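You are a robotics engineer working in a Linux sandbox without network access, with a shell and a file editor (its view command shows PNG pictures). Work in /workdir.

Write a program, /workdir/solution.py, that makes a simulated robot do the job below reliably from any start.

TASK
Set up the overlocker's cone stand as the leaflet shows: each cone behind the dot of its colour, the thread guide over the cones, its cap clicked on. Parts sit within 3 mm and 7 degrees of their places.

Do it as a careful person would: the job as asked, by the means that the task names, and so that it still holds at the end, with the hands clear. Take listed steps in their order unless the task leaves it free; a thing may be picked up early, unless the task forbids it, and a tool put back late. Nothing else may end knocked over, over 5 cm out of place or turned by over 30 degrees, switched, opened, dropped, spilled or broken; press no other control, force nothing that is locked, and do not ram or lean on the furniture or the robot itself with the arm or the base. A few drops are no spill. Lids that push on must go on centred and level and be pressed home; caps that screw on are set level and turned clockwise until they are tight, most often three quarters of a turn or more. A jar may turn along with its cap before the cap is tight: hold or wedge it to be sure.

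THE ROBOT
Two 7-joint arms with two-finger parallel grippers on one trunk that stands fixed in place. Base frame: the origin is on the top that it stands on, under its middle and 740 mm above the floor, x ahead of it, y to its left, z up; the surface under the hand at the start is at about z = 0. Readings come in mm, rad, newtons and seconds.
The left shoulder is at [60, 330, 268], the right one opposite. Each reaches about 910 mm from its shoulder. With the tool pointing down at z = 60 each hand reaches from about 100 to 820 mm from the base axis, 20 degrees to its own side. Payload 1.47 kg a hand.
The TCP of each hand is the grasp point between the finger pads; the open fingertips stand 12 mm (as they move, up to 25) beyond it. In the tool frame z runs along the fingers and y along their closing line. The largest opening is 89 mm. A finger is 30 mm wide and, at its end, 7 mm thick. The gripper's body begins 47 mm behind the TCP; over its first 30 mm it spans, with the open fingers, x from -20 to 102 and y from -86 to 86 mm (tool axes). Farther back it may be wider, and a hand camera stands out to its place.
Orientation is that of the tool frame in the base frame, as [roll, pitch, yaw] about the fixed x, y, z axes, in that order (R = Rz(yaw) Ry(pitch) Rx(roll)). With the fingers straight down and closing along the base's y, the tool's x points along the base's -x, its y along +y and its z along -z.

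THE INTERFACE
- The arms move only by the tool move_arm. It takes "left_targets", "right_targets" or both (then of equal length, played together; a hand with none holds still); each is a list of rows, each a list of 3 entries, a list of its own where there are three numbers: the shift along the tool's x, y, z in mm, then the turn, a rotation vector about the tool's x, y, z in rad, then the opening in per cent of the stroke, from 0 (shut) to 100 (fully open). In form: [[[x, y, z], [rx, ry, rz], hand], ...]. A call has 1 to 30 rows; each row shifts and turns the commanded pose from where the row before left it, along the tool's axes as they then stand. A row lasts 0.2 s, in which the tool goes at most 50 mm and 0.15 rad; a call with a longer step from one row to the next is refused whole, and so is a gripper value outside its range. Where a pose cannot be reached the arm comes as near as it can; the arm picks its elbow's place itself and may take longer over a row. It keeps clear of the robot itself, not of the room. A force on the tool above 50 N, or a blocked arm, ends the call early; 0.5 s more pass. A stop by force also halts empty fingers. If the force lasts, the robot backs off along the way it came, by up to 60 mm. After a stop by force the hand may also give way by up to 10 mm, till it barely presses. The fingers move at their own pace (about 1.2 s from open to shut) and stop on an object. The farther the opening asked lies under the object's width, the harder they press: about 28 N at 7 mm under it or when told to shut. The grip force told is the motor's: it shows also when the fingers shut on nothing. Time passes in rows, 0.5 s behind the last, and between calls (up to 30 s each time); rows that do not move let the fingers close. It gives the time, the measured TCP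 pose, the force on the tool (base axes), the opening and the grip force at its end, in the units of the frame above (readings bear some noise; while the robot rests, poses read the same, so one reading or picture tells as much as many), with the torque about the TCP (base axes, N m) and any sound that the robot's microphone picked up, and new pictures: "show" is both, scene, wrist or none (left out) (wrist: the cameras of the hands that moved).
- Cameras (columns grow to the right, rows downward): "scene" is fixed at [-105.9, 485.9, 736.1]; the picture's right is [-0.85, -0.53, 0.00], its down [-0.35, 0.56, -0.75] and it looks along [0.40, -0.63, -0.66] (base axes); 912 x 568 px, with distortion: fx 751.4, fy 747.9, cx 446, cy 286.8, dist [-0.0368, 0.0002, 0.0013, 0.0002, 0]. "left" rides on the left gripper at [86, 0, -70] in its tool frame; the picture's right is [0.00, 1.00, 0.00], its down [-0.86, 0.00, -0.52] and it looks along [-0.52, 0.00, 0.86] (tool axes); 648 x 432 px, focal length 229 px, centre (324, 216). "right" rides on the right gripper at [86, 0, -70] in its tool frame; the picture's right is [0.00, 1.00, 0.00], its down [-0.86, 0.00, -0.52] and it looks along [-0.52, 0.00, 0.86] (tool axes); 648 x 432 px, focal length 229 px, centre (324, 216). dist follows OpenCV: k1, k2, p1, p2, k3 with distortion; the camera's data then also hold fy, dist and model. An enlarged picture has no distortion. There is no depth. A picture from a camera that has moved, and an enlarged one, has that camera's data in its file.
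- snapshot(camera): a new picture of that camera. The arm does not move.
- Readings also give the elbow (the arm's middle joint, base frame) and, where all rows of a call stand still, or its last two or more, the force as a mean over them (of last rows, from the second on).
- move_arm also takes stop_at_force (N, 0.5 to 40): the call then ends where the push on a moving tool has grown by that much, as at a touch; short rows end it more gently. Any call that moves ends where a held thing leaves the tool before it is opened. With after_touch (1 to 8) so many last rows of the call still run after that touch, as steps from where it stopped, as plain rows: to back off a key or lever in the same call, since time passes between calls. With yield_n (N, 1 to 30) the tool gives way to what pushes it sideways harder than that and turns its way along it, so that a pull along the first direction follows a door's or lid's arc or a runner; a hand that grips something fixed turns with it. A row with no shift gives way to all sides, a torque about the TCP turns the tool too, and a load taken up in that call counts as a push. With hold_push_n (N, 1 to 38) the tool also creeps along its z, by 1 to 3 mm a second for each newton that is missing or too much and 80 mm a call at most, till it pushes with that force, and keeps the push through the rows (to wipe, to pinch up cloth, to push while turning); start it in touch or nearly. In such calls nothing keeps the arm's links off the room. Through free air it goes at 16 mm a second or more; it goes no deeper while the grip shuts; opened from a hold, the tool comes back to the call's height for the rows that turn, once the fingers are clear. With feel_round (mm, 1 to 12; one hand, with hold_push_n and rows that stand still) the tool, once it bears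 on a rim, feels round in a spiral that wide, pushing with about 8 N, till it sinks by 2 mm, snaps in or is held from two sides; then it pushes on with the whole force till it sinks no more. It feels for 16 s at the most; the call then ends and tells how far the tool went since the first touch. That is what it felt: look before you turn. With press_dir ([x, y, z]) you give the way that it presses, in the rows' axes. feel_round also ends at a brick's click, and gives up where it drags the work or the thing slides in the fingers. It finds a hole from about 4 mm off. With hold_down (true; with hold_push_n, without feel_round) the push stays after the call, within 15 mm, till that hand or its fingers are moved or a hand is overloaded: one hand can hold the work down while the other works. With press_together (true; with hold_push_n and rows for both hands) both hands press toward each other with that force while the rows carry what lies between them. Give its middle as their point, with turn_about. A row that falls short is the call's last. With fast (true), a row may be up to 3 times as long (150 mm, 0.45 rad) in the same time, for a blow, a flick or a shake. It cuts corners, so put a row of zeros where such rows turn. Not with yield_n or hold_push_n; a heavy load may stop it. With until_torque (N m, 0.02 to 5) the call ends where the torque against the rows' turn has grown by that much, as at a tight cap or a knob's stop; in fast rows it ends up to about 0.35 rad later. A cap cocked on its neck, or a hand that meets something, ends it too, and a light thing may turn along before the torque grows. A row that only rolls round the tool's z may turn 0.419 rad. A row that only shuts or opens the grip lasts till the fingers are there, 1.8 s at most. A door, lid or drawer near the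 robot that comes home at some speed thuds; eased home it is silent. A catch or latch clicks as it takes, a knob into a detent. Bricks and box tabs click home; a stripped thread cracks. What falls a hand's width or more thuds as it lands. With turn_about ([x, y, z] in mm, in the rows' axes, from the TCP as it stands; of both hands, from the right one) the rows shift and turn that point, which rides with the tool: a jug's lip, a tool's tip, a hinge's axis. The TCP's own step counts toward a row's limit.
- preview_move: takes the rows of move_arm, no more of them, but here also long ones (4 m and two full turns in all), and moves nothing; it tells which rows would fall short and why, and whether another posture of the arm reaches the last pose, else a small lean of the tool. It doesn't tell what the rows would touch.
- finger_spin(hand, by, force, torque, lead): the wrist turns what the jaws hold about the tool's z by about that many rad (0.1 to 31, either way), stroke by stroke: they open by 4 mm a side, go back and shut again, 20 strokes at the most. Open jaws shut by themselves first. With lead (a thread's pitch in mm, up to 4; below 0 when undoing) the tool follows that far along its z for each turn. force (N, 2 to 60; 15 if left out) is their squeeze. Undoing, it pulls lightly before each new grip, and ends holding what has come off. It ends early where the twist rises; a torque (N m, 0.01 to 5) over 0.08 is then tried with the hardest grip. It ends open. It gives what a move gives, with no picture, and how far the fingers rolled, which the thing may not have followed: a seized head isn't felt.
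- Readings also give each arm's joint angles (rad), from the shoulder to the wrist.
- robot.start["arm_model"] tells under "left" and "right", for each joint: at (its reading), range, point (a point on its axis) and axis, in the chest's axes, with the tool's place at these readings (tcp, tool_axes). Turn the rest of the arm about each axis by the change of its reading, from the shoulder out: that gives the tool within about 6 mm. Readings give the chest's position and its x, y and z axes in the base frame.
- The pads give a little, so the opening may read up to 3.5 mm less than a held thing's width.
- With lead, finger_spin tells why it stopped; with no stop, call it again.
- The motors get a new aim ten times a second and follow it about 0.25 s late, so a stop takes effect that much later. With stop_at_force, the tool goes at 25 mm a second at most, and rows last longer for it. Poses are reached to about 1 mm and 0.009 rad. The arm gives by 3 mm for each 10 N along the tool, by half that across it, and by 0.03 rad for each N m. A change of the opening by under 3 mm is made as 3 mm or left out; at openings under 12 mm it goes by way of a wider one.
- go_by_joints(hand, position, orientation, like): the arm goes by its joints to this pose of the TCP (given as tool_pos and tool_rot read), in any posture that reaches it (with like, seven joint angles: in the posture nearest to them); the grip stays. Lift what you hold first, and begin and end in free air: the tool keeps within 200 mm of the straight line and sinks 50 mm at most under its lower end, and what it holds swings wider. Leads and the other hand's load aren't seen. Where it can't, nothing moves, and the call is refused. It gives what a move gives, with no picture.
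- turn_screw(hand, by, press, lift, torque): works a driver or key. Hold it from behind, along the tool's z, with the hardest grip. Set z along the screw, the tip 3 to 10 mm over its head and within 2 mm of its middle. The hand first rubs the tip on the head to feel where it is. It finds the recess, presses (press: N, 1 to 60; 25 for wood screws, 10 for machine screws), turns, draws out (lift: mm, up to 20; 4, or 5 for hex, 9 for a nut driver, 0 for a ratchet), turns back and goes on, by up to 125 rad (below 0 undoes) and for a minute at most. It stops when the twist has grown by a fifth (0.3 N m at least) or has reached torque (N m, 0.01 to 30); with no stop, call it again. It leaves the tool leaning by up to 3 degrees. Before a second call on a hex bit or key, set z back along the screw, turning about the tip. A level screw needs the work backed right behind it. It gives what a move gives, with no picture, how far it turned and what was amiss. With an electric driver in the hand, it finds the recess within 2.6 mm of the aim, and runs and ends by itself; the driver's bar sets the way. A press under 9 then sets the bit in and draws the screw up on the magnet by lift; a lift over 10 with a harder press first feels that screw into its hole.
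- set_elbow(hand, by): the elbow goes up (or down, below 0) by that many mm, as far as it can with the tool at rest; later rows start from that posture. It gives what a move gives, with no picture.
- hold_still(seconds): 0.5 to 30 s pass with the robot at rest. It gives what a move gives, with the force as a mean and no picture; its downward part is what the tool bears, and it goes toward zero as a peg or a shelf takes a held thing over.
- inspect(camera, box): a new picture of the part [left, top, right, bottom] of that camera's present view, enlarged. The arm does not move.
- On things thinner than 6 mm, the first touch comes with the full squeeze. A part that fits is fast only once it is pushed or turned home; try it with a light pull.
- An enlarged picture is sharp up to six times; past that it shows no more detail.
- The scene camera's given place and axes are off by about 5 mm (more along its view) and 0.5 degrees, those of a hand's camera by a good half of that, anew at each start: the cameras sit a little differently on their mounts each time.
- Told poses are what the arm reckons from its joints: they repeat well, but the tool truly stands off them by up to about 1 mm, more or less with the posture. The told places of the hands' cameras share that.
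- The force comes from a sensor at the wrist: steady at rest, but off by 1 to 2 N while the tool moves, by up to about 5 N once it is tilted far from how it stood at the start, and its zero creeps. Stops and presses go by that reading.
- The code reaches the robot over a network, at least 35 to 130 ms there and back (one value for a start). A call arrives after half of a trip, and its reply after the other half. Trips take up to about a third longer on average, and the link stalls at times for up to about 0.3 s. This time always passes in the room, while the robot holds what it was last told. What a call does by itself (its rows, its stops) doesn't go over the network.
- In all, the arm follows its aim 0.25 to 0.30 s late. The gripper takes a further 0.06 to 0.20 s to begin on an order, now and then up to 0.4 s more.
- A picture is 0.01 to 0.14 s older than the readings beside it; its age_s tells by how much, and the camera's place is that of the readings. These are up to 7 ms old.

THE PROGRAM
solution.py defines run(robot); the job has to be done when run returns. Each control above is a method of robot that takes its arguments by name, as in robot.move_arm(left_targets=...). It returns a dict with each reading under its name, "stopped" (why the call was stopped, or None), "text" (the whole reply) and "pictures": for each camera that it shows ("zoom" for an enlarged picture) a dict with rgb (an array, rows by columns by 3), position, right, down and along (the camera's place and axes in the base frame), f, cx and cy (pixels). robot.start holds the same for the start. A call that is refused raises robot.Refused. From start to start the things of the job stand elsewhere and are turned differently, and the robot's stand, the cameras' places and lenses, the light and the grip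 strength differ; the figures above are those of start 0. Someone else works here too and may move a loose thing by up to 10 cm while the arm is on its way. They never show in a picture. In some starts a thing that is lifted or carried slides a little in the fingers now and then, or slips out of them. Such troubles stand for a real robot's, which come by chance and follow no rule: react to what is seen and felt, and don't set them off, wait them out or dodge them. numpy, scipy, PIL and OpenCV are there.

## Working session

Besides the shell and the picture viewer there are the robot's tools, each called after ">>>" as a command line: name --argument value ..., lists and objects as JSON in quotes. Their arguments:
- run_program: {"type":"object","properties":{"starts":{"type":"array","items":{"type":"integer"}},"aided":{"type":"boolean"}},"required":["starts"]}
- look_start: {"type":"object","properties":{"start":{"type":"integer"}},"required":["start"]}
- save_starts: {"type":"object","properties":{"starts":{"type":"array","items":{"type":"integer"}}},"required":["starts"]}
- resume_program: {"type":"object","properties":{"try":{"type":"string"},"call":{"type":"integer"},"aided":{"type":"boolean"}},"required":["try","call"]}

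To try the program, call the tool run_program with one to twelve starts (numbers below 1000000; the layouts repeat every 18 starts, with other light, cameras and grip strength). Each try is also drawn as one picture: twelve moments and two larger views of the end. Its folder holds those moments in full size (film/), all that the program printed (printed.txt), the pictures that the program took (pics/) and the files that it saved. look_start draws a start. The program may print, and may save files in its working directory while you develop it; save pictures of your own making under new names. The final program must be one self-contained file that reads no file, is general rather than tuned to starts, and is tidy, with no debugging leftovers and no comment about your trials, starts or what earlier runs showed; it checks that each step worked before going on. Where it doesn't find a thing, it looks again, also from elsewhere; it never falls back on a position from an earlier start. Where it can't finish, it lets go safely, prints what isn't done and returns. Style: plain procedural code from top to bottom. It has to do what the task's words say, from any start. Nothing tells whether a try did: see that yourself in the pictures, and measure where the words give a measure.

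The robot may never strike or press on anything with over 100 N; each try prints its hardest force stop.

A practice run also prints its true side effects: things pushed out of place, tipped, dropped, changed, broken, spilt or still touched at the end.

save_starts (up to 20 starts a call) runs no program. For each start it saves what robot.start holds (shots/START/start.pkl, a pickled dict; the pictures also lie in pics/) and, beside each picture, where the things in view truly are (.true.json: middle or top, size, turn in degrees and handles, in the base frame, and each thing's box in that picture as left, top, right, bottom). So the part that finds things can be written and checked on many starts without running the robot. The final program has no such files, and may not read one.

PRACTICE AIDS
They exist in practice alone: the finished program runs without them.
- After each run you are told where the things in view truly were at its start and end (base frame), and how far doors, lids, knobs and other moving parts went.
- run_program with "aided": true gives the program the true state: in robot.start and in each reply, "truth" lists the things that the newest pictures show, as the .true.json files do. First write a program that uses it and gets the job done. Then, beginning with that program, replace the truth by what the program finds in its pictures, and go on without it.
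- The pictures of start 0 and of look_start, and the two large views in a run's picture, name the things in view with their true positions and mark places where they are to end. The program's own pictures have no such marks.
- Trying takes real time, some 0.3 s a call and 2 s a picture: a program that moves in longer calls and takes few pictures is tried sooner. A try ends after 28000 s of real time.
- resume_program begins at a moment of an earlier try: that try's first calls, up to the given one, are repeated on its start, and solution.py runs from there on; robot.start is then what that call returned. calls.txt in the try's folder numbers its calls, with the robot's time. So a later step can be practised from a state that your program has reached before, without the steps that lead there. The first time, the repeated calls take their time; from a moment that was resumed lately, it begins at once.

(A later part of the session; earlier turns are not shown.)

View /workdir/tmp/m.png

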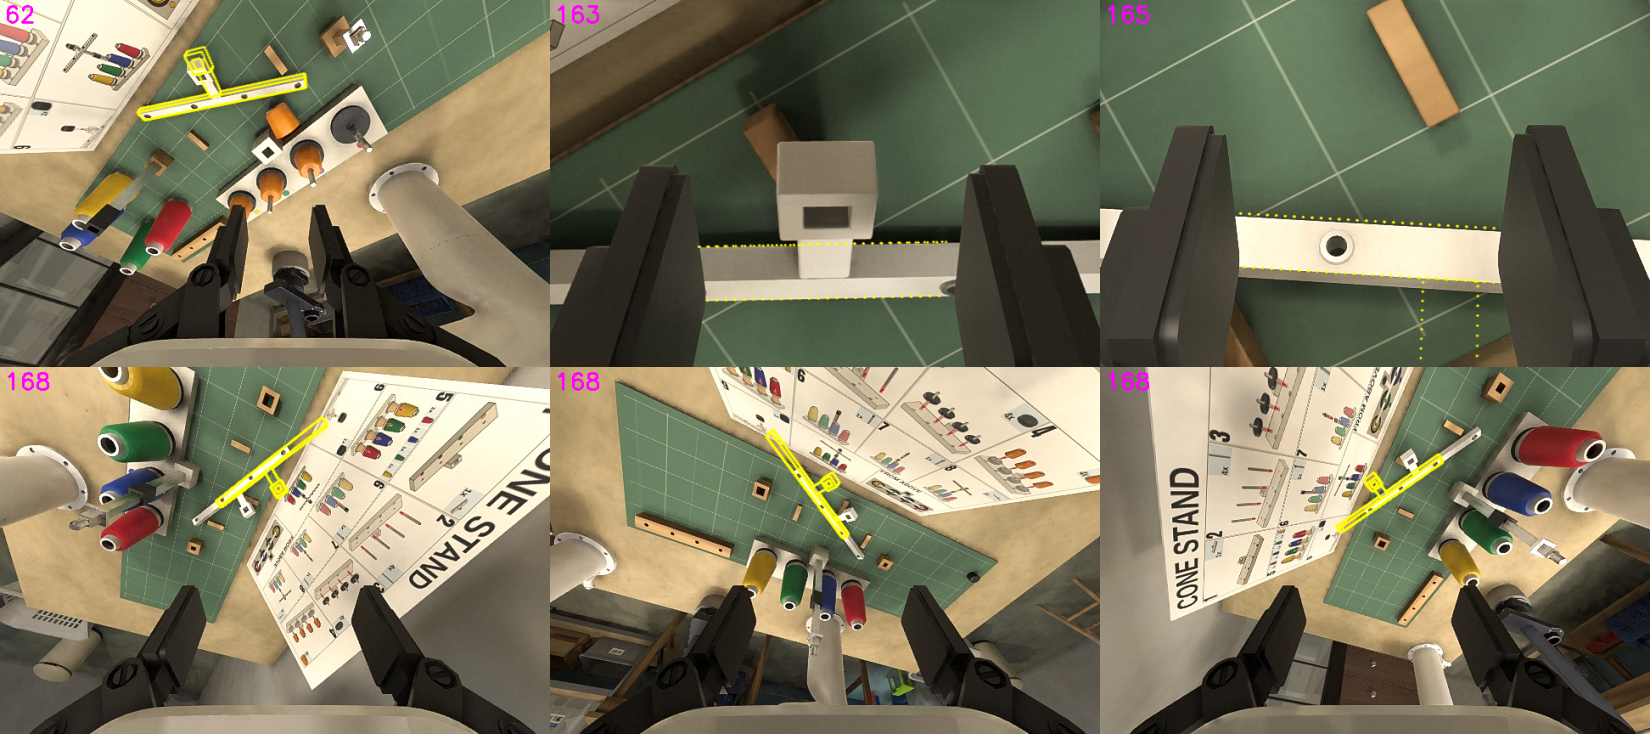

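```bash
cd /workdir; wc -l src/*; cat build.sh; cat src/a_parts.py
```

```text
   210 src/a_parts.py
   231 src/b_motion.py
   187 src/c1_fit.py
   380 src/c2_find.py
   301 src/c3_look.py
   256 src/d_plan.py
   347 src/e_job.py
    69 src/z_dev.py
    46 src/z_rec.py
  2027 total
#!/bin/bash
cd /workdir/src
MAIN="a_parts.py b_motion.py c1_fit.py c2_find.py c3_look.py d_plan.py e_job.py"
case $1 in
 dev) cat $MAIN z_rec.py z_dev.py > ../solution.py; [ -n "$2" ] && echo "$2" >> ../solution.py;;
 final) cat $MAIN > ../solution.py;;
esac
python3 -m py_compile ../solution.py && wc -l ../solution.py
"""Sets up the overlocker's cone stand in the order of its leaflet.

Every part goes through the same round: find it with a hand camera, measure it from close by,
take it, measure it in the fingers, measure its seat, ease it in by feel, and look at the result.
Lengths are in mm and angles in rad. A pose is a 4 x 4 matrix in the base frame; a part's own
frame has its origin in the middle of its foot and z along its axis.
"""
from itertools import permutations, product
from types import SimpleNamespace

import cv2
import numpy as np
from scipy.optimize import least_squares
from scipy.spatial import ConvexHull, KDTree
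from scipy.spatial.transform import Rotation


class Mishap(Exception):
    """A move or a check went wrong; the step is taken up again from a fresh look."""


# ---------------------------------------------------------------- poses

def shift(x=0.0, y=0.0, z=0.0):
    pose = np.eye(4)
    pose[:3, 3] = x, y, z
    return pose


def turn(x=0.0, y=0.0, z=0.0):
    pose = np.eye(4)
    pose[:3, :3] = cv2.Rodrigues(np.array([x, y, z], float))[0]
    return pose


def inverse(pose):
    return np.linalg.inv(pose)


def moved(pose, points):
    return np.asarray(points, float) @ pose[:3, :3].T + pose[:3, 3]


def unit(vector):
    return vector / (np.linalg.norm(vector, axis=-1, keepdims=True) + 1e-9)


def wrapped(angle):
    return (angle + np.pi) % (2 * np.pi) - np.pi


def apart(one, other):
    """The level distance between two poses."""
    return np.linalg.norm(one[:2, 3] - other[:2, 3])


def lean(pose):
    return np.arccos(np.clip(pose[2, 2], -1, 1))


def heading(pose):
    return np.arctan2(-pose[0, 1], pose[1, 1])


# ---------------------------------------------------------------- the parts

def disc(radius, z, x=0.0, y=0.0):
    angles = np.linspace(0, 2 * np.pi, 40, endpoint=False)
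    return np.c_[x + radius * np.cos(angles), y + radius * np.sin(angles), np.full(40, z)]


def oblong(length, width, z, x=0.0, y=0.0):
    corners = np.array([[1, 1], [-1, 1], [-1, -1], [1, -1]]) * [length / 2, width / 2] + [x, y]
    return np.c_[corners, np.full(4, z)]


def turned(*profile):
    """A convex round body from (radius, height) pairs."""
    return [disc(radius, z) for radius, z in profile]


def block(length, width, bottom, top, x=0.0, y=0.0):
    return [oblong(length, width, bottom, x, y), oblong(length, width, top, x, y)]


PLATE = 22.0                                # thickness of the stand's base plate
SLOTS = (-114.0, -38.0, 38.0, 114.0)        # the pins' places along the plate
DOT = -40.0                                 # from a pin to its coloured dot
SOCKET = 50.0                               # from the row of pins to the mast
RACK = (-78.0, -26.0, 26.0, 78.0)           # the pins' places along their rack
REST = 12.0                                 # the height of the rests that the guide comes on
DOUBTFUL = 0.45                             # a fit that scores less may be a shadow or a stain
COLOURS = ('red', 'blue', 'green', 'yellow')

# Each shape is a list of convex bodies from the bottom up, each with the edges on its end faces.
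SHAPES = {
    'column': [(turned((46, 0), (46, 300)), [])],
    'mat': [(block(278, 858, 0, 9), [oblong(278, 858, 9)])],
    'plate': [(block(86, 304, 0, PLATE, -7),
               [oblong(86, 304, PLATE, -7)] + [disc(radius, PLATE, x, y) for radius, x in ((4.3, 0), (7, DOT))
                                               for y in SLOTS]),
              (block(32, 36, 0, 40, 52), [oblong(32, 36, 40, 52), oblong(14.6, 14.6, 40, SOCKET)])],
    'rack': [(block(30, 200, 0, 21), [oblong(30, 200, 21)] + [disc(4.4, 21, 0, y) for y in RACK])],
    'low block': [(block(28, 28, 0, 24), [oblong(28, 28, 24)])],
    'tall block': [(block(28, 28, 0, 30), [oblong(28, 28, 30)])],
    'rests': [(block(36, 10, 0, REST, x, y), []) for x, y in ((0, 0), (-50, 84), (-50, -84))],
    'pin': [(turned((2.8, 0), (3.95, 1.8), (3.95, 98.2), (2.8, 100)), [disc(2.8, 0), disc(2.8, 100)])],
    'felt': [(turned((26, 0), (26.9, 1), (26.9, 9), (26, 10)), [disc(26, 10), disc(5.9, 10)])],
    'holder': [(turned((21, 0), (16.9, 33.6), (13, 38)), [disc(21, 0), disc(6.5, 0), disc(13, 38), disc(4.45, 38)])],
    'cone': [(turned((26.4, 0), (28.9, 15.5), (20.8, 97.4), (17.4, 102)), []),
             (turned((12.9, 102), (11.75, 112)), [disc(11.75, 112), disc(8.6, 112)])],
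    'thick mast': [([oblong(11.2, 11.2, 0)] + block(13.8, 13.8, 3, 136), []),
                   (block(17.5, 17.5, 136, 165), [oblong(17.5, 17.5, 165), oblong(10.6, 10.6, 165)])],
    'thin mast': [([oblong(7.2, 7.2, 0)] + block(9.8, 9.8, 3, 86), []),
                  (block(17.7, 17.7, 86, 89), [oblong(17.7, 17.7, 89)]),
                  (block(9.8, 9.8, 89, 101.5), [oblong(9.8, 9.8, 101.5)]),
                  (turned((4, 101.5), (4, 111.4), (2.9, 114)), [disc(2.9, 114)])],
    'guide': [(block(14, 248, 0, 10, -50), [oblong(14, 248, 10, -50)]),
              (block(32, 14, 0, 10, -27), []),
              (block(22, 22, 0, 14), [oblong(22, 22, 14), oblong(10.4, 10.4, 14)])],
    'cap': [(turned((11.8, 0), (11.8, 17.5), (9.9, 20)), [disc(11.8, 0), disc(5.6, 0), disc(11.8, 17.5), disc(9.9, 20)])],
}

# How a part is handled. height: its length; sides: in how many ways it fits (0 if it is round);
# tips: where on it the fingertips go; width: what it measures there; waist and girth: the same when it
# is found lying; widest: the most that a good grip reads; wide or narrow, and squeeze: the openings
# before and in the grip; depth: how far it slides from the mouth of its seat to the bottom; short: how
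# far above the bottom it is let go; gaps: from how high over the mouth it is lined up.
HANDLING = {
    'pin': SimpleNamespace(height=100, sides=0, tips=56, width=8, waist=30, girth=8, widest=11,
                           wide=30, narrow=15, squeeze=0, depth=18, short=0, gaps=[30]),
    'felt': SimpleNamespace(height=10, sides=0, tips=0.5, width=50, waist=0.5, girth=50, widest=56,
                            wide=68, narrow=60, squeeze=49, depth=82, short=16, gaps=[55]),
    'holder': SimpleNamespace(height=38, sides=0, tips=14, width=38, waist=8, girth=38, widest=45,
                              wide=56, narrow=48, squeeze=0, depth=72, short=0, gaps=[50]),
    'cone': SimpleNamespace(height=112, sides=0, tips=76, width=46, waist=52, girth=49, widest=56,
                            wide=66, narrow=57, squeeze=0, depth=72, short=0, gaps=[85]),
    'thick mast': SimpleNamespace(height=165, sides=4, tips=137, width=18, waist=78, girth=14, widest=20.5,
                                  wide=40, narrow=24, squeeze=0, depth=31.7, short=0, gaps=[60, 15]),
    'thin mast': SimpleNamespace(height=114, sides=4, tips=92, width=10, waist=33, girth=14, widest=12.5,
                                 wide=32, narrow=18, squeeze=0, depth=27, short=0, gaps=[45, 9]),
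    'guide': SimpleNamespace(height=14, sides=1, tips=2, width=22, waist=2, girth=22, widest=25,
                             wide=44, narrow=28, squeeze=0, depth=25, short=0, gaps=[45]),
    'cap': SimpleNamespace(height=20, sides=0, tips=5, width=24, waist=2, girth=23, widest=27,
                           wide=42, narrow=30, squeeze=0, depth=11, short=0, gaps=[35]),
    'fingertips': SimpleNamespace(sides=0, width=0, wide=0, narrow=0),
}
STANDS_ALONE = ('felt', 'holder', 'cone', 'cap')
COMES_IN = {'pin': 'rack', 'thick mast': 'tall block', 'thin mast': 'low block', 'guide': 'rests'}
RESTS_ON = {'pin': 'plate', 'felt': 'pin', 'holder': 'pin', 'cone': 'plate',
            'thick mast': 'plate', 'thin mast': 'thick mast', 'guide': 'thin mast', 'cap': 'thin mast'}
FOOT = {'pin': 4, 'felt': 18, 'holder': 28, 'cone': 32,         # how high over the foot of what it rests on
        'thick mast': 8.3, 'thin mast': 138, 'guide': 89, 'cap': 103}
SAG = np.array([-6, 0, 0, 0, -0.1, 0])      # how the guide's weight leans it within the play of the masts


def thing(kind, pose, colour=None, score=0.0):
    return SimpleNamespace(kind=kind, pose=pose, colour=colour, score=score)


def middle(item):
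    """The middle of a thing's main body."""
    return moved(item.pose, MIDDLES[item.kind])


def end_for_end(item):
    return item.pose @ shift(z=HANDLING[item.kind].height) @ turn(x=np.pi)


def forget(job, item):
    job.things = [other for other in job.things if other is not item]


def like_things(job):
    """The loose parts of the kind that is wanted now."""
    return [item for item in job.things if (item.kind, item.colour) == job.wanted]


def seat_of(job, kind, slot):
    """Where a part's foot belongs."""
    if RESTS_ON[kind] != 'plate':
        return job.fitted[RESTS_ON[kind], slot].pose @ shift(z=FOOT[kind])
    return job.plate.pose @ (shift(SOCKET, 0, FOOT[kind]) if kind == 'thick mast' else shift(0, SLOTS[slot], FOOT[kind]))


def along_edges(ring, spacing):
    """Points along a closed line, at most about `spacing` from each other."""
    sides = np.roll(ring, -1, axis=0) - ring
    counts = np.ceil(np.linalg.norm(sides, axis=1) / spacing).astype(int)
    side = np.repeat(np.arange(len(ring)), counts)
    share = (np.arange(len(side)) - (np.cumsum(counts) - counts)[side]) / counts[side]
    return ring[side] + share[:, None] * sides[side]


def skin(kind):
    """Points all over a shape's sides and wide round ends, for keeping clear of it."""
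    points = []
    for rings, _ in SHAPES[kind]:
        points += [ring[::4] * [0.55, 0.55, 1] for ring in (rings[0], rings[-1]) if len(ring) > 4 and ring[0, 0] > 20]
        for low, high in zip(rings, rings[1:]):
            for ring in np.linspace(low, high, 2 + int((high[0, 2] - low[0, 2]) / 12)):
                points.append(along_edges(ring, 8) if len(ring) == 4 else ring[::2])
    return np.vstack(points)


SKINS = {kind: skin(kind) for kind in SHAPES}
CORNERS = {kind: np.vstack([ring for rings, _ in shape for ring in rings]) for kind, shape in SHAPES.items()}
MIDDLES = {kind: (shape[0][0][0] + shape[0][0][-1]).mean(axis=0) / 2 for kind, shape in SHAPES.items()}
```

```bash
cd /workdir; cat src/b_motion.py
```

```text
# ---------------------------------------------------------------- moving the arms

SHOULDERS = {'left': np.array([60.0, 330.0, 268.0]), 'right': np.array([60.0, -330.0, 268.0])}
FEET = {'left': (60.0, 330.0), 'right': (60.0, -330.0), 'trunk': (0.0, 0.0)}
COLUMNS = [thing('column', shift(*foot)) for foot in FEET.values()]
OUTWARD = {'left': 1, 'right': -1}
OTHER = {'left': 'right', 'right': 'left'}
UPPER_ARM, FOREARM, WRIST_OFFSET, HAND_LENGTH = 297.7, 351.2, 76.0, 247.0
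STROKE = 89.2
BULGES = np.array([[90, 0, -80], [0, 65, -40], [0, -65, -40], [-37, 0, -110]])      # camera, knuckles, back
DOWN = turn(y=np.pi)                        # fingers straight down, closing along the base's y


def fingertips(opening):
    """How far the fingertips stand beyond the TCP."""
    return np.sqrt(55 ** 2 - (opening / 2 - 8.2) ** 2) - 30


def bearing(hand, pose):
    return np.arctan2(pose[1, 3] - SHOULDERS[hand][1], pose[0, 3] - SHOULDERS[hand][0])


def radius(hand, pose):
    return np.linalg.norm(pose[:2, 3] - SHOULDERS[hand][:2])


def around(hand, angle, distance, z, twist):
    """A downward tool pose given about the arm's own axis; twist 0 has the camera on the inside."""
    return shift(*SHOULDERS[hand][:2], z) @ turn(z=angle) @ shift(distance) @ turn(z=twist) @ DOWN


def posture(hand, tool, flipped):
    """The arm with its elbow up at this tool pose, or None if it is too near a limit there.

    With the wrist flipped over, the hand gets close to the arm's own base but less far out.
    """
    if np.linalg.norm(moved(tool, BULGES)[:, :2] - FEET[hand], axis=1).min() < 97:
        return None
    axis = tool[:3, 2]
    back = tool[:3, 3] - HAND_LENGTH * axis - SHOULDERS[hand]
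    forearm = unit(back * [1, 1, 0])
    for _ in range(5):
        wrist = back + (1 if flipped else -1) * WRIST_OFFSET * unit(forearm - forearm @ axis * axis)
        span = np.linalg.norm(wrist)
        if not 172 < span < 632:
            return None
        q1 = np.arctan2(wrist[1], wrist[0])
        q2 = (np.arctan2(np.hypot(*wrist[:2]), wrist[2]) - 0.1773
              - np.arccos((UPPER_ARM ** 2 + span ** 2 - FOREARM ** 2) / (2 * UPPER_ARM * span)))
        q4 = np.arccos((span ** 2 - UPPER_ARM ** 2 - FOREARM ** 2) / (2 * UPPER_ARM * FOREARM)) + 0.4
        frame = (turn(z=q1) @ turn(y=q2 + q4))[:3, :3]
        forearm = frame[:, 2]
    rest = frame.T @ tool[:3, :3] * [-1, -1, 1]
    mirror = -OUTWARD[hand]
    q5 = mirror * np.arctan2(rest[1, 2], rest[0, 2])
    q6 = np.arccos(np.clip(rest[2, 2], -1, 1))
    q7 = mirror * np.arctan2(rest[2, 1], -rest[2, 0])
    if flipped:
        if not -1.2 < q5 < 0.25 or q6 > 1.6:
            return None
        q5, q6, q7 = min(q5 + np.pi, 2.85), -q6, wrapped(q7 + np.pi)
    if abs(q7) > (2.75 if flipped else 2.85) or abs(q5) > 2.85 or not 0.15 < abs(q6) < 2.6 or abs(q1) > 2.6:
        return None
    return SimpleNamespace(angles=[mirror * q1, q2, 0, q4, q5, q6, q7], span=span,
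                           wrist=wrist + SHOULDERS[hand], forearm=forearm)


def tool_pose(job, hand):
    pose = shift(*job.now[hand + '_tool_pos'])
    pose[:3, :3] = Rotation.from_euler('xyz', job.now[hand + '_tool_rot']).as_matrix()
    return pose


def command(job, hand, control, /, **arguments):
    """Runs one control that moves an arm, and returns why it stopped early ('' if it did not)."""
    job.now = control(**arguments)
    stopped = job.now['stopped'] or ''
    job.heard += ' ' + str(job.now.get('heard', ''))
    job.aim[hand] = tool_pose(job, hand)
    if 'left the tool' in stopped and job.held:
        raise Mishap('it slipped out of the fingers')
    if 'out of reach' in job.now['text']:
        raise Mishap(f'the {hand} arm fell short')
    return stopped


def rows_to(job, hand, goal, step):
    """Equal rows that lead straight from the commanded pose to the goal."""
    start = job.aim[hand]
    way = start[:3, :3].T @ (goal[:3, 3] - start[:3, 3])
    spin = Rotation.from_matrix(start[:3, :3].T @ goal[:3, :3]).as_rotvec()
    count = 1 + int(max(np.linalg.norm(way) / step, np.linalg.norm(spin) / 0.14))
    return [[(turn(*spin * i / count)[:3, :3].T @ way / count).tolist(), (spin / count).tolist(),
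             min(100.0, job.opening[hand] / STROKE * 100)] for i in range(count)]


def line(job, hand, goal, step=None, touch=None):
    """Moves straight to the goal, briskly only upward. With `touch` (N) it ends at a contact, and then returns True."""
    start = job.aim[hand]
    rows = rows_to(job, hand, goal, step or (45 if goal[2, 3] > start[2, 3] + 10 else 20))
    guard = {'stop_at_force': touch} if touch else {}
    for first in range(0, len(rows), 30):
        stopped = command(job, hand, job.robot.move_arm, **{hand + '_targets': rows[first:first + 30]}, **guard)
        if stopped and not touch:
            raise Mishap('the hand met something on its way')
        if stopped:
            if "row's line" in stopped:
                way = unit(goal[:3, 3] - start[:3, 3])
                reached = start[:3, 3] + way * ((job.aim[hand][:3, 3] - start[:3, 3]) @ way)
                job.aim[hand] = shift(*reached - goal[:3, 3]) @ goal
            return True
    if np.linalg.norm(job.aim[hand][:3, 3] - goal[:3, 3]) < 2.5:
        job.aim[hand] = goal
    return False


def in_reach(job, hand, goal):
    rows = rows_to(job, hand, goal, 45)
    return 'every row is in reach' in job.robot.preview_move(**{hand + '_targets': rows})['text']


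def set_fingers(job, hand, opening):
    aim = job.aim[hand]
    job.opening[hand] = opening
    for _ in range(2):
        stopped = command(job, hand, job.robot.move_arm, **{hand + '_targets': rows_to(job, hand, job.aim[hand], 1)})
        if 'left the tool' not in stopped:
            break
    job.aim[hand] = aim


def press(job, hand, seat, force, seconds=1.2, **options):
    """Pushes down along a seat's axis."""
    rows = rows_to(job, hand, job.aim[hand], 1) * round(seconds / 0.2)
    way = -seat[:3, 2] @ job.aim[hand][:3, :3]
    if way[2] < 0.98:
        options['press_dir'] = way.tolist()
    command(job, hand, job.robot.move_arm, **{hand + '_targets': rows}, hold_push_n=force, **options)


def arc(hand, start, goal, flipped, count):
    """Poses on the way round the arm's own axis, with the wrist rolling through its free range."""
    ends = []
    for pose in (start, goal):
        twist = heading(pose) - bearing(hand, pose)
        place = [bearing(hand, pose), radius(hand, pose), pose[2, 3], wrapped(twist) if flipped else twist % (2 * np.pi)]
        slant = inverse(around(hand, *place)) @ pose
        ends.append(np.r_[place, Rotation.from_matrix(slant[:3, :3]).as_rotvec()])
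    return [around(hand, *place[:4]) @ turn(*place[4:]) for place in np.linspace(*ends, count + 1)[1:]]


def by_joints(job, hand, goal, flipped):
    """Goes to a pose by the joints, which also puts the elbow back up. Returns False if it cannot."""
    arm = posture(hand, goal, flipped)
    if arm is None:
        return False
    try:
        stopped = command(job, hand, job.robot.go_by_joints, hand=hand, position=goal[:3, 3].tolist(),
                          orientation=Rotation.from_matrix(goal[:3, :3]).as_euler('xyz').tolist(),
                          like=[float(angle) for angle in arm.angles])
    except job.robot.Refused:
        return False
    if stopped:
        raise Mishap('the arm met something on its way')
    job.aim[hand] = goal
    return True


def leaning(hand, pose):
    """The pose leant sideways, which takes a flipped wrist off its limit."""
    angle = bearing(hand, pose)
    place = shift(*pose[:3, 3])
    return place @ turn(*0.2 * OUTWARD[hand] * np.array([np.cos(angle), np.sin(angle), 0])) @ inverse(place) @ pose


def swing(job, hand, goal, flipped):
    """Goes to a pose through free air: by the joints, or else in short legs, some of them by rows."""
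    legs = 1 + int(abs(bearing(hand, goal) - bearing(hand, job.aim[hand])) / 1.4)
    if all(by_joints(job, hand, pose, flipped) for pose in arc(hand, job.aim[hand], goal, flipped, legs)):
        return
    way = arc(hand, job.aim[hand], goal, flipped, 3)
    if flipped and is_flipped(job, hand):
        way = [leaning(hand, pose) for pose in [job.aim[hand]] + way] + [goal]
    for pose in way:
        if not by_joints(job, hand, pose, flipped):
            if flipped == is_flipped(job, hand) and in_reach(job, hand, pose):
                line(job, hand, pose)
            elif pose is way[-1]:
                raise Mishap(f'the {hand} arm cannot go there')


def is_flipped(job, hand):
    return job.now[hand + '_joint angles'][5] < 0


def raised(job, tool, hang=25.0):
    """The tool lifted till what hangs under it passes over everything."""
    return shift(z=job.tallest + 55 + hang - tool[2, 3]) @ tool


def rise(job, hand, hang=25.0):
    """Lifts the hand straight up, or aslant where the arm cannot."""
    high = raised(job, job.aim[hand], hang)
    if high[2, 3] > job.aim[hand][2, 3] + 5:
        outward = unit(high[:2, 3] - FEET[hand])
        goals = (shift(*size * outward) @ high for size in (0, 25, -25, 80, -80))
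        line(job, hand, next((goal for goal in goals if in_reach(job, hand, goal)), high))


def sideways(job, hand):
    """The nearer of the two twists that suit the wrist both ways round."""
    twist = wrapped(heading(job.aim[hand]) - bearing(hand, job.aim[hand]))
    return np.pi / 2 if twist > 0 else -np.pi / 2


def park(job, hand):
    swing(job, hand, around(hand, 1.3 * OUTWARD[hand], 450, 330, sideways(job, hand)), is_flipped(job, hand))


def travel(job, hand, goal, flipped):
    """Brings a raised hand to another raised pose, after the other arm has made way."""
    for other in job.at_work - {hand}:
        park(job, other)
    job.at_work = {hand}
    if flipped != is_flipped(job, hand):
        open_air = around(hand, np.clip(bearing(hand, goal), -0.7, 0.7), 330, 370, sideways(job, hand))
        swing(job, hand, open_air, not flipped)
        swing(job, hand, open_air, flipped)
    swing(job, hand, goal, flipped)
```

```bash
cd /workdir; cat src/c1_fit.py src/c3_look.py
```

```text
# ---------------------------------------------------------------- fitting a shape to pictures

BODIES = {kind: [np.unique(ConvexHull(np.vstack([ring[::1 + len(ring) // 40] for ring in rings])).equations.round(4), axis=0)
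                 for rings, _ in shape] for kind, shape in SHAPES.items()}


def project(view, points):
    """The pixels where points show, and how many pixels make a millimetre there."""
    local = (points - view.camera[:3, 3]) @ view.camera[:3, :3]
    scale = view.f / np.maximum(local[..., 2:], 5)
    return local[..., :2] * scale + view.centre, scale[..., 0]


def sample(image, pixels):
    return cv2.remap(image, pixels.astype(np.float32), None, cv2.INTER_LINEAR)


def blot(mask, pixels):
    cv2.fillConvexPoly(mask, cv2.convexHull(pixels.round().astype(np.int32)), 0)


def view_of(job, hand, reply):
    """A hand camera's picture, with where it was taken from and which of it is clear of the hand."""
    picture = reply['pictures'].get('zoom') or reply['pictures'][hand]
    camera = shift(*picture['position'])
    camera[:3, :3] = np.c_[picture['right'], picture['down'], picture['along']]
    view = SimpleNamespace(hand=hand, camera=camera @ job.mounts[hand], f=picture['f'], rgb=picture['rgb'],
                           centre=np.array([picture['cx'], picture['cy']]) - 0.5, edges={}, tints={},
                           clear=np.pad(np.ones(np.subtract(picture['rgb'].shape[:2], 6), np.float32), 3))
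    half = job.now[hand + '_grip_width'] / 2
    finger = np.vstack([oblong(31, 10, fingertips(2 * half) + 1, 0, half + 4.5),
                        oblong(33, 26, -25, 0, half + 12.5), oblong(33, 26, -60, 0, half + 12.5)])
    knuckle = np.vstack([oblong(38, 24, -12, 0, half + 16), oblong(38, half + 30, -60, 0, half / 2 + 35)])
    palm = np.vstack(block(72, 130, -80, -46, -4))
    for corners in (finger, finger * [1, -1, 1], knuckle, knuckle * [1, -1, 1], palm):
        blot(view.clear, project(view, moved(tool_pose(job, hand), corners))[0])
    return view


def is_behind(eye, points, pose, planes):
    """Which of the points a convex body hides from the eye."""
    heights = moved(inverse(pose), np.vstack([eye, points])) @ planes[:, :3].T + planes[:, 3] + 0.25
    start, end = heights[0], heights[1:]
    crossing = start / (start - end + 1e-9)
    enters = np.where(start > 0, np.where(end > 0, 2, crossing), 0).max(axis=1)
    leaves = np.where((start <= 0) & (end > 0), crossing, 1).min(axis=1)
    return enters < leaves


def in_sight(view, points, items):
    """Which of the points are in the picture and hidden neither by the hand nor by these things."""
    pixels, _ = project(view, points)
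    seen = sample(view.clear, pixels[None])[0] > 0.5
    low, high = pixels[seen].min(axis=0, initial=1e6), pixels[seen].max(axis=0, initial=-1e6)
    for item in items:
        covered, _ = project(view, moved(item.pose, CORNERS[item.kind]))
        if (covered.min(axis=0) < high).all() and (covered.max(axis=0) > low).all():
            for planes in BODIES[item.kind]:
                seen[seen] = ~is_behind(view.camera[:3, 3], points[seen], item.pose, planes)
    return seen


def outline(view, item, others):
    """Points on the edges that a thing shows in a picture, and the pixel directions across these edges."""
    lines = []
    for rings, edges in SHAPES[item.kind]:
        corners = np.vstack(rings)
        pixels, _ = project(view, moved(item.pose, corners))
        lines += [corners[cv2.convexHull(pixels.astype(np.float32), returnPoints=False)[:, 0]]] + edges
    lines = [moved(item.pose, along_edges(line, max(2.5, np.ptp(CORNERS[item.kind]) / 100))) for line in lines]
    starts, ends = np.vstack(lines), np.vstack([np.roll(line, -1, axis=0) for line in lines])
    seen = in_sight(view, (starts + ends) / 2, [item] + others)
    along = unit(project(view, ends[seen])[0] - project(view, starts[seen])[0])
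    return (starts + ends)[seen] / 2, along[:, ::-1] * [1, -1]


def edge_strength(view, blur, pixels, across):
    """How clearly, from 0 to 1, the picture changes in the direction `across` at each row of pixels."""
    blur = round(max(1.0, blur))
    if blur not in view.edges:
        smooth = cv2.GaussianBlur(view.rgb + np.float32(12), (0, 0), blur)
        level = cv2.GaussianBlur(smooth, (0, 0), 2 * blur)
        red, green, blue = np.moveaxis((cv2.Sobel(smooth, -1, 1, 0) + 1j * cv2.Sobel(smooth, -1, 0, 1)) / level, 2, 0)
        squares = (0.3 * blur) ** 2 * ((red + green + blue) ** 2 / 9 + 2 * (red - green) ** 2 + 2 * (blue - green) ** 2)
        view.edges[blur] = np.dstack([squares.real, squares.imag]).astype(np.float32)
    doubled = np.c_[across[:, 0] ** 2 - across[:, 1] ** 2, 2 * across[:, 0] * across[:, 1]]
    step = np.sqrt(np.maximum(0, np.einsum('ijk,ik->ij', sample(view.edges[blur], pixels), doubled)))
    return step / (step + 0.1)


def match_edges(view, item, others, reach):
    """Pairs the thing's outline with the nearest edges of the picture, up to `reach` mm away.

    Gives the points, the normals of the planes through the eye that they should lie in, and the
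    weights of these pairs; None where the thing is out of sight.
    """
    points, across = outline(view, item, others)
    if len(points) < 8:
        return None
    pixels, scale = project(view, points)
    steps = np.linspace(-1, 1, 25)
    probes = pixels[:, None] + across[:, None] * (np.maximum(reach * scale, 1.5)[:, None] * steps)[..., None]
    strength = edge_strength(view, np.median(scale) * reach / 7, probes, across)
    peaks = (strength >= np.roll(strength, 1, axis=1)) & (strength >= np.roll(strength, -1, axis=1))
    merit = (strength * peaks * np.exp(-steps ** 2))[:, 1:-1]
    found = probes[np.arange(len(points)), merit.argmax(axis=1) + 1]
    normals = np.c_[across, -np.sum(across * (found - view.centre), axis=1) / view.f] @ view.camera[:3, :3].T
    return SimpleNamespace(view=view, points=points, across=across, normals=normals, weights=merit.max(axis=1),
                           noise=np.maximum(reach / 4, 0.5 / scale))


def misfit(match, motion):
    """The weighted gaps between matched edges once the thing has moved; wild ones count for little."""
    gaps = np.sum((moved(motion, match.points) - match.view.camera[:3, 3]) * match.normals, axis=1) / match.noise
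    return match.weights * gaps / np.sqrt(1 + gaps ** 2 / 2) * np.sqrt(min(1, 60 / len(gaps)))


def change_in(frame, change):
    """The motion in the base frame for a shift and a turn in this frame's axes."""
    return frame @ shift(*change[:3]) @ turn(*change[3:]) @ inverse(frame)


def scan(views, item, others, frame, span):
    """Shifts the thing, by up to `span` along the frame's axes, to where its outline meets most edges."""
    step = max(1.2, max(span) / (8 if min(span) else 12))
    grid = np.stack(np.meshgrid(*[step * np.arange(-(size // step), size // step + 1) for size in span]), axis=-1)
    shifts = grid.reshape(-1, 3) @ frame[:3, :3].T
    score = -0.03 * np.linalg.norm(shifts, axis=1) / max(span)
    for view in views:
        points, across = outline(view, item, others)
        if len(points) >= 8:
            few = slice(None, None, 1 + len(points) // 200)
            pixels, scale = project(view, points[few, None] + shifts)
            score += edge_strength(view, 0.5 * step * np.median(scale), pixels, across[few]).mean(axis=0)
    item.pose = shift(*shifts[score.argmax()]) @ item.pose


def fit(views, item, others, frame, slack, span=None):
    """Moves the thing so that its outline lies on the pictures' edges. Returns how well it does, 0 to 1.

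    `slack` tells how far off the thing's pose is likely to be, as shifts along and turns about the
    axes of `frame`; `span` asks for a wider search first.
    """
    guess = item.pose
    if span:
        scan(views, item, others, frame, span)
    frame = item.pose @ inverse(guess) @ frame
    start, slack, amounts = item.pose, np.array(slack, float), np.zeros(6)
    for reach in (4, 2.5, 2.5, 1.5, 1.0, 0.7):
        matches = [match for view in views for match in [match_edges(view, item, others, reach)] if match]
        if not matches:
            return 0.0
        undo = start @ inverse(item.pose)

        def residuals(amounts):
            motion = change_in(frame, amounts * slack) @ undo
            return np.concatenate([misfit(match, motion) for match in matches] + [amounts])

        amounts = least_squares(residuals, amounts, method='lm', max_nfev=40).x
        item.pose = change_in(frame, amounts * slack) @ start
    return np.concatenate([match.weights for match in matches]).mean()


def calibrate(job, hand, views):
    """Works out how a camera really sits on its mount, from its pictures of the plate from all round."""
    for span in (18, 5):
        sights = []
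        for view in views:
            seen = thing('plate', job.plate.pose)
            if fit([view], seen, [], seen.pose, (5, 5, 10, 0.01, 0.01, 0.01), (span, span, span)) > 0.33:
                sights.append((match_edges(view, seen, [], 1.5), inverse(seen.pose)))

        def poses(amounts):
            return (change_in(np.eye(4), amounts[:6] * (4, 4, 10, 0.006, 0.006, 0.006)),
                    change_in(job.plate.pose, amounts[6:] * (8, 8, 0, 0, 0, 0.03)) @ job.plate.pose)

        def residuals(amounts):
            mount, pose = poses(amounts)
            return np.concatenate([misfit(match, match.view.camera @ inverse(match.view.camera @ mount) @ pose @ undo)
                                   for match, undo in sights] + [amounts])

        mount, job.plate.pose = poses(least_squares(residuals, np.zeros(12)).x)
        job.mounts[hand] = job.mounts[hand] @ mount
        for view in views:
            view.camera = view.camera @ mount


# ---------------------------------------------------------------- looking

REACH = (-150, -1000), (800, 1000)          # the corners of the area that is searched
OVERVIEW = {'right': (-1.25, -0.35, 0.55), 'left': (-0.75, 0.15)}       # bearings to look from
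PARTS = ([('cone', colour, 1) for colour in COLOURS]
         + [(kind, None, count) for kind, count in (('holder', 4), ('guide', 1), ('felt', 4), ('thick mast', 1),
                                                    ('thin mast', 1), ('pin', 4), ('cap', 1))])


def look(job, hand):
    return view_of(job, hand, job.robot.snapshot(camera=hand))


def look_thoroughly(job, hand):
    """A picture, and enlargements of the part of it that lies ahead of the fingers."""
    boxes = [[30, 20, 354, 236], [294, 20, 618, 236]]
    return [look(job, hand)] + [view_of(job, hand, job.robot.inspect(camera=hand, box=box)) for box in boxes]


def look_closely(job, hand, points, margin):
    """An enlarged picture of these points, with a margin in mm around them."""
    wide = job.lenses[hand]
    wide.camera = tool_pose(job, hand) @ wide.on_tool @ job.mounts[hand]
    pixels, scale = project(wide, points)
    low, high = (pixels - margin * scale[:, None]).min(axis=0), (pixels + margin * scale[:, None]).max(axis=0)
    frame = np.array(wide.rgb.shape[1::-1])
    half = frame / 2 * np.clip(((high - low) / frame).max(), 1 / 6, 1)
    centre = np.clip((low + high) / 2, half, frame - half)
    box = [int(edge) for edge in (*(centre - half), *(centre + half))]
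    return view_of(job, hand, job.robot.inspect(camera=hand, box=box))


def head(item):
    """Points on as much of a part as a close look takes in."""
    points = SKINS[item.kind]
    top = [0, 0, HANDLING[item.kind].height]
    reach = {'guide': 62, 'thick mast': 70, 'thin mast': 70}.get(item.kind, 999) if lean(item.pose) < 0.5 else 999
    return moved(item.pose, points[np.linalg.norm(points - top, axis=1) < reach])


def overview(job, variant):
    """Pictures of the whole table from high up; each variant takes them from other places."""
    views = []
    for hand, angles in OVERVIEW.items():
        for angle in angles:
            twist = np.pi + (0, 1.3, -1.3)[variant % 3]
            pose = around(hand, angle + 0.2 * (variant % 2), 380, max(340, job.tallest + 90), twist)
            job.opening[hand] = STROKE
            travel(job, hand, pose, False)
            set_fingers(job, hand, STROKE)
            views += look_thoroughly(job, hand) if variant else [look(job, hand)]
    return views


def round_the_plate(job, hand):
    """Pictures of the plate from two heights and from all sides."""
    spot = min((job.plate.pose @ shift(0, y) for y in (-76, -38, 0, 38, 76)), key=lambda pose: abs(radius(hand, pose) - 400))
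    views = []
    for z, twist in ((240, 0.6), (190, 0.6), (190, 2.2), (240, np.pi), (190, -2.2), (190, -0.6), (240, -1.5)):
        pose = around(hand, bearing(hand, spot), radius(hand, spot), spot[2, 3] + z, twist)
        if posture(hand, pose, False):
            travel(job, hand, pose, False)
            views.append(look(job, hand))
    line(job, hand, shift(z=60) @ job.aim[hand])
    return views


def measure_mat(job, views):
    """Finds the mat anew, now that the plate and the cameras are known."""
    job.built = [job.plate]
    job.mat.pose = (hunches(job, views, ground_grid(job, *REACH), 'mat', 'olive', 0, 1) + [job.mat.pose])[0]
    fit(views, job.mat, job.built, job.mat.pose, (3, 3, 0.1, 0, 0, 0.01), (20, 20, 0))
    job.built = [job.mat, job.plate]


def table_in(job, views):
    """The outline of the table top: the patch of its colour that lies round the mat."""
    grid = ground_grid(job, *REACH)
    on_mat = cv2.dilate((grid[..., 2] > 0).astype(np.uint8), np.ones((21, 21)))
    wood = on_mat | (votes(job, views, grid, 'table', [0]) > 0.6)
    _, patches = cv2.connectedComponents(cv2.erode(wood, np.ones((7, 7))))
    top = np.vstack([grid[patches == patches[grid[..., 2] > 0].max()],
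                     moved(job.mat.pose, CORNERS['mat'] * [1.6, 1.2, 0])])
    return cv2.convexHull(top[:, :2].astype(np.float32))


def leaflet_in(job, views):
    """Points on the leaflet: the sheet that leans away behind the mat. It is placed by the paper's near edge."""
    x, y = np.meshgrid(np.arange(215, 345, CELL), np.arange(-420, 420, CELL))
    grid = moved(job.plate.pose, np.dstack([x, y, np.zeros_like(x)])) * [1, 1, 0]
    paper = cv2.blur(votes(job, views, grid, 'white', [0]), (3, 3)) > 0.5
    rows = np.flatnonzero(paper.any(axis=1))
    if len(rows) < 20:
        return np.zeros((0, 3))
    near, along = x[rows, paper[rows].argmax(axis=1)], y[rows, 0]
    slant = max(np.linspace(-0.15, 0.15, 31), key=lambda slant: np.sum(
        np.abs(near - slant * along - np.median(near - slant * along)) < 4))
    ahead = near - slant * along
    ends = along[np.abs(ahead - np.median(ahead)) < 8][[0, -1]]
    up, side = np.reshape(np.meshgrid(np.arange(0, 260, 16), np.arange(ends[0] - 4, ends[1] + 12, 12)), (2, -1))
    return moved(job.plate.pose, np.c_[np.median(ahead) + slant * side + 0.5 * up, side, up]) - [0, 0, job.plate.pose[2, 3]]


def dots_in(job, views):
    """The colours of the plate's dots, in the order of the pins."""
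    hues = {'red': (1, 0.17), 'blue': (-0.3, 0.9), 'green': (-0.9, -0.4), 'yellow': (0.17, -1)}
    seen = []
    for y in SLOTS:
        points = moved(job.plate.pose, disc(3, PLATE, DOT, y)[::5])
        seen.append(sum((sample(log_colours(view.rgb) - job.whites[view.hand], project(view, points)[0][None])
                         [0, in_sight(view, points, []), :2]).sum(axis=0) for view in views))
    return max(permutations(COLOURS), key=lambda order: sum(unit(hue) @ hues[name] for hue, name in zip(seen, order)))


def take_note(job, views, low, high):
    """Brings the list of loose parts up to date with these pictures, between two corners of the table."""
    for item in job.things:
        inside = (middle(item)[:2] > low).all() and (middle(item)[:2] < high).all()
        if inside and TINT_OF.get(item.kind) != 'steel' and fill(job, views, item) < 0.4:
            forget(job, item)
    grid = ground_grid(job, low, high)
    for kind, colour, count in PARTS:
        is_wanted = job.wanted == (kind, colour)
        known = [item for item in job.things if not (is_wanted and is_doubtful(job, item))] + job.built
        missing = count - sum((item.kind, item.colour) == (kind, colour) for item in known)
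        if missing > 0:
            job.things += find(job, views, grid, kind, colour, missing, homes(job, kind) + [job.seat] * is_wanted)
    take_stock(job)


def find_stands(job, views):
    """Finds the wooden stands that parts come in. The guide hides its rests, so they are found by way of it."""
    corners = moved(job.mat.pose, CORNERS['mat'])
    grid = ground_grid(job, corners.min(axis=0), corners.max(axis=0))
    for kind in ('rack', 'tall block', 'low block'):
        job.built += find(job, views, grid, kind)
    places = hunches(job, views, grid + [0, 0, REST], 'guide', 'white', 0, 3)
    job.built += [thing('rests', shift(z=-REST) @ guide.pose) for guide in find(job, views, grid, 'guide', places=places)]


def get_bearings(job):
    """Finds the fixed things, calibrates both hand cameras on the plate, and finds the parts."""
    for hand in SHOULDERS:
        job.lenses[hand] = view_of(job, hand, job.robot.start)
        job.lenses[hand].on_tool = inverse(tool_pose(job, hand)) @ job.lenses[hand].camera
    views, job.table = [], np.float32(oblong(*np.ptp(REACH, axis=0), 0, *np.mean(REACH, axis=0))[:, :2])
    for variant in range(3):
        views += overview(job, variant)
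        own = [view for view in views if view.hand == 'right']
        balance(job, 'right', own)
        job.built = []
        for kind in ('mat', 'plate'):
            job.built += find(job, own, ground_grid(job, *REACH), kind)
        if len(job.built) == 2:
            break
    else:
        raise Mishap('the mat and the base plate are not to be seen')
    job.mat, job.plate = job.built
    for hand in ('left', 'right'):
        views += round_the_plate(job, hand)
        own = [view for view in views if view.hand == hand]
        calibrate(job, hand, own)
        balance(job, hand, own)
    measure_mat(job, views)
    job.table, job.clutter, job.dots = table_in(job, views), leaflet_in(job, views), dots_in(job, views)
    job.wall = job.table[..., 0].max()
    find_stands(job, views)
    take_note(job, views, *REACH)


def survey(job, variant):
    take_note(job, overview(job, variant), *REACH)


def look_around(job, hand):
    """Searches the table under the hand from three sides."""
    spot, views = job.aim[hand], []
    set_fingers(job, hand, STROKE)
    distance = np.clip(radius(hand, spot), 300, job.wall - 220)
    for twist in (sideways(job, hand), np.pi, -sideways(job, hand)):
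        pose = around(hand, bearing(hand, spot), distance, max(260, job.tallest + 80), twist)
        travel(job, hand, pose, False)
        views += look_thoroughly(job, hand)
    take_note(job, views, spot[:2, 3] - 400, spot[:2, 3] + 400)


def look_again(job, plan):
    """Checks from above that the things around a part are as they were. Returns whether the part is."""
    spot = middle(plan.item)
    take_note(job, [look(job, plan.hand)], spot[:2] - 200, spot[:2] + 200)
    for item in job.things:
        if item.kind == plan.item.kind and np.linalg.norm(middle(item) - spot) < 10:
            item.pose, plan.item = plan.item.pose, item
            return True
    return False


def measure_loose(job, hand, item):
    """Measures a loose part from close by. Returns whether it is there; if not, it is forgotten."""
    forget(job, item)
    expected = thing(item.kind, item.pose)
    views = [look_closely(job, hand, head(item), 18)]
    lies_free = item.kind in STANDS_ALONE or item.kind == 'guide' or lean(item.pose) > 0.9
    if is_rod(item):
        fit_rod(job, views, item)
    else:
        settle(job, views, item, 15, lies_free)
    if not lies_free:
        item.score = fit(views, item, beside(job, item), item.pose @ shift(z=10), (0.5, 0.5, 0.2, 0.02, 0.02, 0.05))
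    elif item.score < 0.62 and not is_rod(item):
        unsettle(job, views, item, expected.pose)
    if item.kind == 'cap' or item.kind in ('felt', 'holder') and item.score < 0.55:
        rethink(job, views, item)
    if item.kind != 'guide':
        item.score *= credit(job, views, item)
    if lies_free and item.score < 0.55:
        grid = ground_grid(job, middle(expected)[:2] - 120, middle(expected)[:2] + 120)
        for other in find(job, views, grid, item.kind, item.colour):
            if other.score > item.score + 0.03:
                item.pose, item.score = other.pose, other.score
    if item.kind == 'cap' and is_reversed(views[0], item, expected.pose):
        item.pose = end_for_end(item)
    if item.score > 0.42:
        job.things.append(item)
    else:
        job.refuted.append(expected)
    take_stock(job)
    return item.score > 0.42


def measure_grip(job, plan, jolted=False):
    """Measures how the held part lies in the fingers, where it may have slid, or swung after a jolt."""
    tool, kind = tool_pose(job, plan.hand), plan.item.kind
    squeezed = job.now[plan.hand + '_grip_width'] / 54 if kind == 'felt' else 1
    start, pads = tool @ np.diag([1, squeezed, 1, 1]) @ inverse(plan.grip), tool @ shift(z=15)
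    held = thing(kind, start)
    views = [look_closely(job, plan.hand, head(held) if kind == 'guide' else moved(start, SKINS[kind]), 14)]
    in_line = plan.grip[2, 2] < -0.98
    held.score = fit(views, held, [], pads, (1, 0.3, 4, 0.004, 0.025, 0.004) if in_line else (3, 0.3, 3, 0.01, 0.08, 0.01),
                     (1.2 if in_line else 6, 0, 12))
    for angle in (0, 0.2, -0.2, 0.45, -0.45) if held.score < 0.55 and (jolted or not in_line) else ():
        trial = thing(kind, change_in(pads, (0, 0, 0, 0, angle, 0)) @ start)
        trial.score = fit(views, trial, [], pads, (3, 0.3, 3, 0.01, 0.1, 0.01), (18, 0, 14)) - 0.1
        held = max(held, trial, key=lambda option: option.score)
    if held.score > 0.36:
        plan.grip = plan.grip @ inverse(tool) @ start @ inverse(held.pose) @ tool


def fit_pin(job, views, pin, slot, others):
    """Fits a pin in the plate, where it can lean any way within the play of its hole."""
    pivot = seat_of(job, 'pin', slot) @ shift(z=10)
    trials = [thing('pin', pivot @ turn(*tilt) @ shift(z=-10)) for tilt in [(0, 0, 0), *disc(0.04, 0)[::5]]]
    for trial in trials:
        trial.score = fit(views, trial, others, pivot, (0.4, 0.4, 0.1, 0.02, 0.02, 0))
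    best = max(trials, key=lambda trial: trial.score - 0.3 * lean(trial.pose))
    pin.pose, pin.score = best.pose, best.score


def measure_seat(job, plan, slot):
    """Measures what the held part is to go on, as its hand sees it from where it is."""
    hand, kind = plan.hand, plan.item.kind
    held = thing(kind, tool_pose(job, hand) @ inverse(plan.grip))
    seat = seat_of(job, kind, slot)
    mouth = moved(seat, disc(18, HANDLING[kind].depth))
    base = job.fitted.get((RESTS_ON[kind], slot))
    if RESTS_ON[kind] in ('plate', 'pin'):
        mark = disc(42, PLATE, -8, SLOTS[slot]) if kind == 'cone' else disc(4, PLATE, DOT, SLOTS[slot])
        points = mouth if kind == 'thick mast' else np.vstack([mouth, moved(job.plate.pose, mark)])
        views = [look_closely(job, hand, points, 12)]
        before = job.plate.pose
        fit(views, job.plate, beside(job, job.plate) + [held], seat, (2, 2, 0.1, 0, 0, 0.002), (5, 5, 0))
        for item in job.fitted.values():
            item.pose = job.plate.pose @ inverse(before) @ item.pose
        if base:
            fit_pin(job, views, base, slot, beside(job, base) + [held])
    else:
        views = [look_closely(job, hand, np.vstack([mouth, mouth - [0, 0, 35]]), 14)]
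        base.score = fit(views, base, beside(job, base) + [held], base.pose @ shift(z=10),
                         (1.5, 1.5, 0.1, 0.015, 0.015, 0.01), (4, 4, 0) if kind == 'cap' else (7, 7, 0))
    job.seat = seat_of(job, kind, slot)


def sits(job, hand, placed, slot):
    """Whether a part that was let go shows in its place; its pose is then the measured one."""
    play = 8 if placed.kind == 'guide' else 3
    if placed.kind == 'guide':
        placed.pose = change_in(placed.pose, SAG) @ placed.pose
    seat = middle(placed)
    views = [look_closely(job, hand, head(placed), 10 + play)]
    if placed.kind == 'pin':
        fit_pin(job, views, placed, slot, beside(job, placed))
    else:
        placed.score = fit(views, placed, beside(job, placed), placed.pose, (play / 4, play / 4, 0.2, 0.015, 0.015, 0.01),
                           (play, play, 0))
    if placed.kind == 'guide':
        foot = seat_of(job, 'thick mast', 0)
        x, y, z = moved(inverse(foot), placed.pose[:3, 3])
        job.fitted['thin mast', 0].pose = foot @ turn(-y / z, x / z) @ shift(z=FOOT['thin mast'])
    return placed.score > (0.38 if placed.kind == 'guide' else 0.48) and np.linalg.norm(middle(placed) - seat) < play + 1
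```

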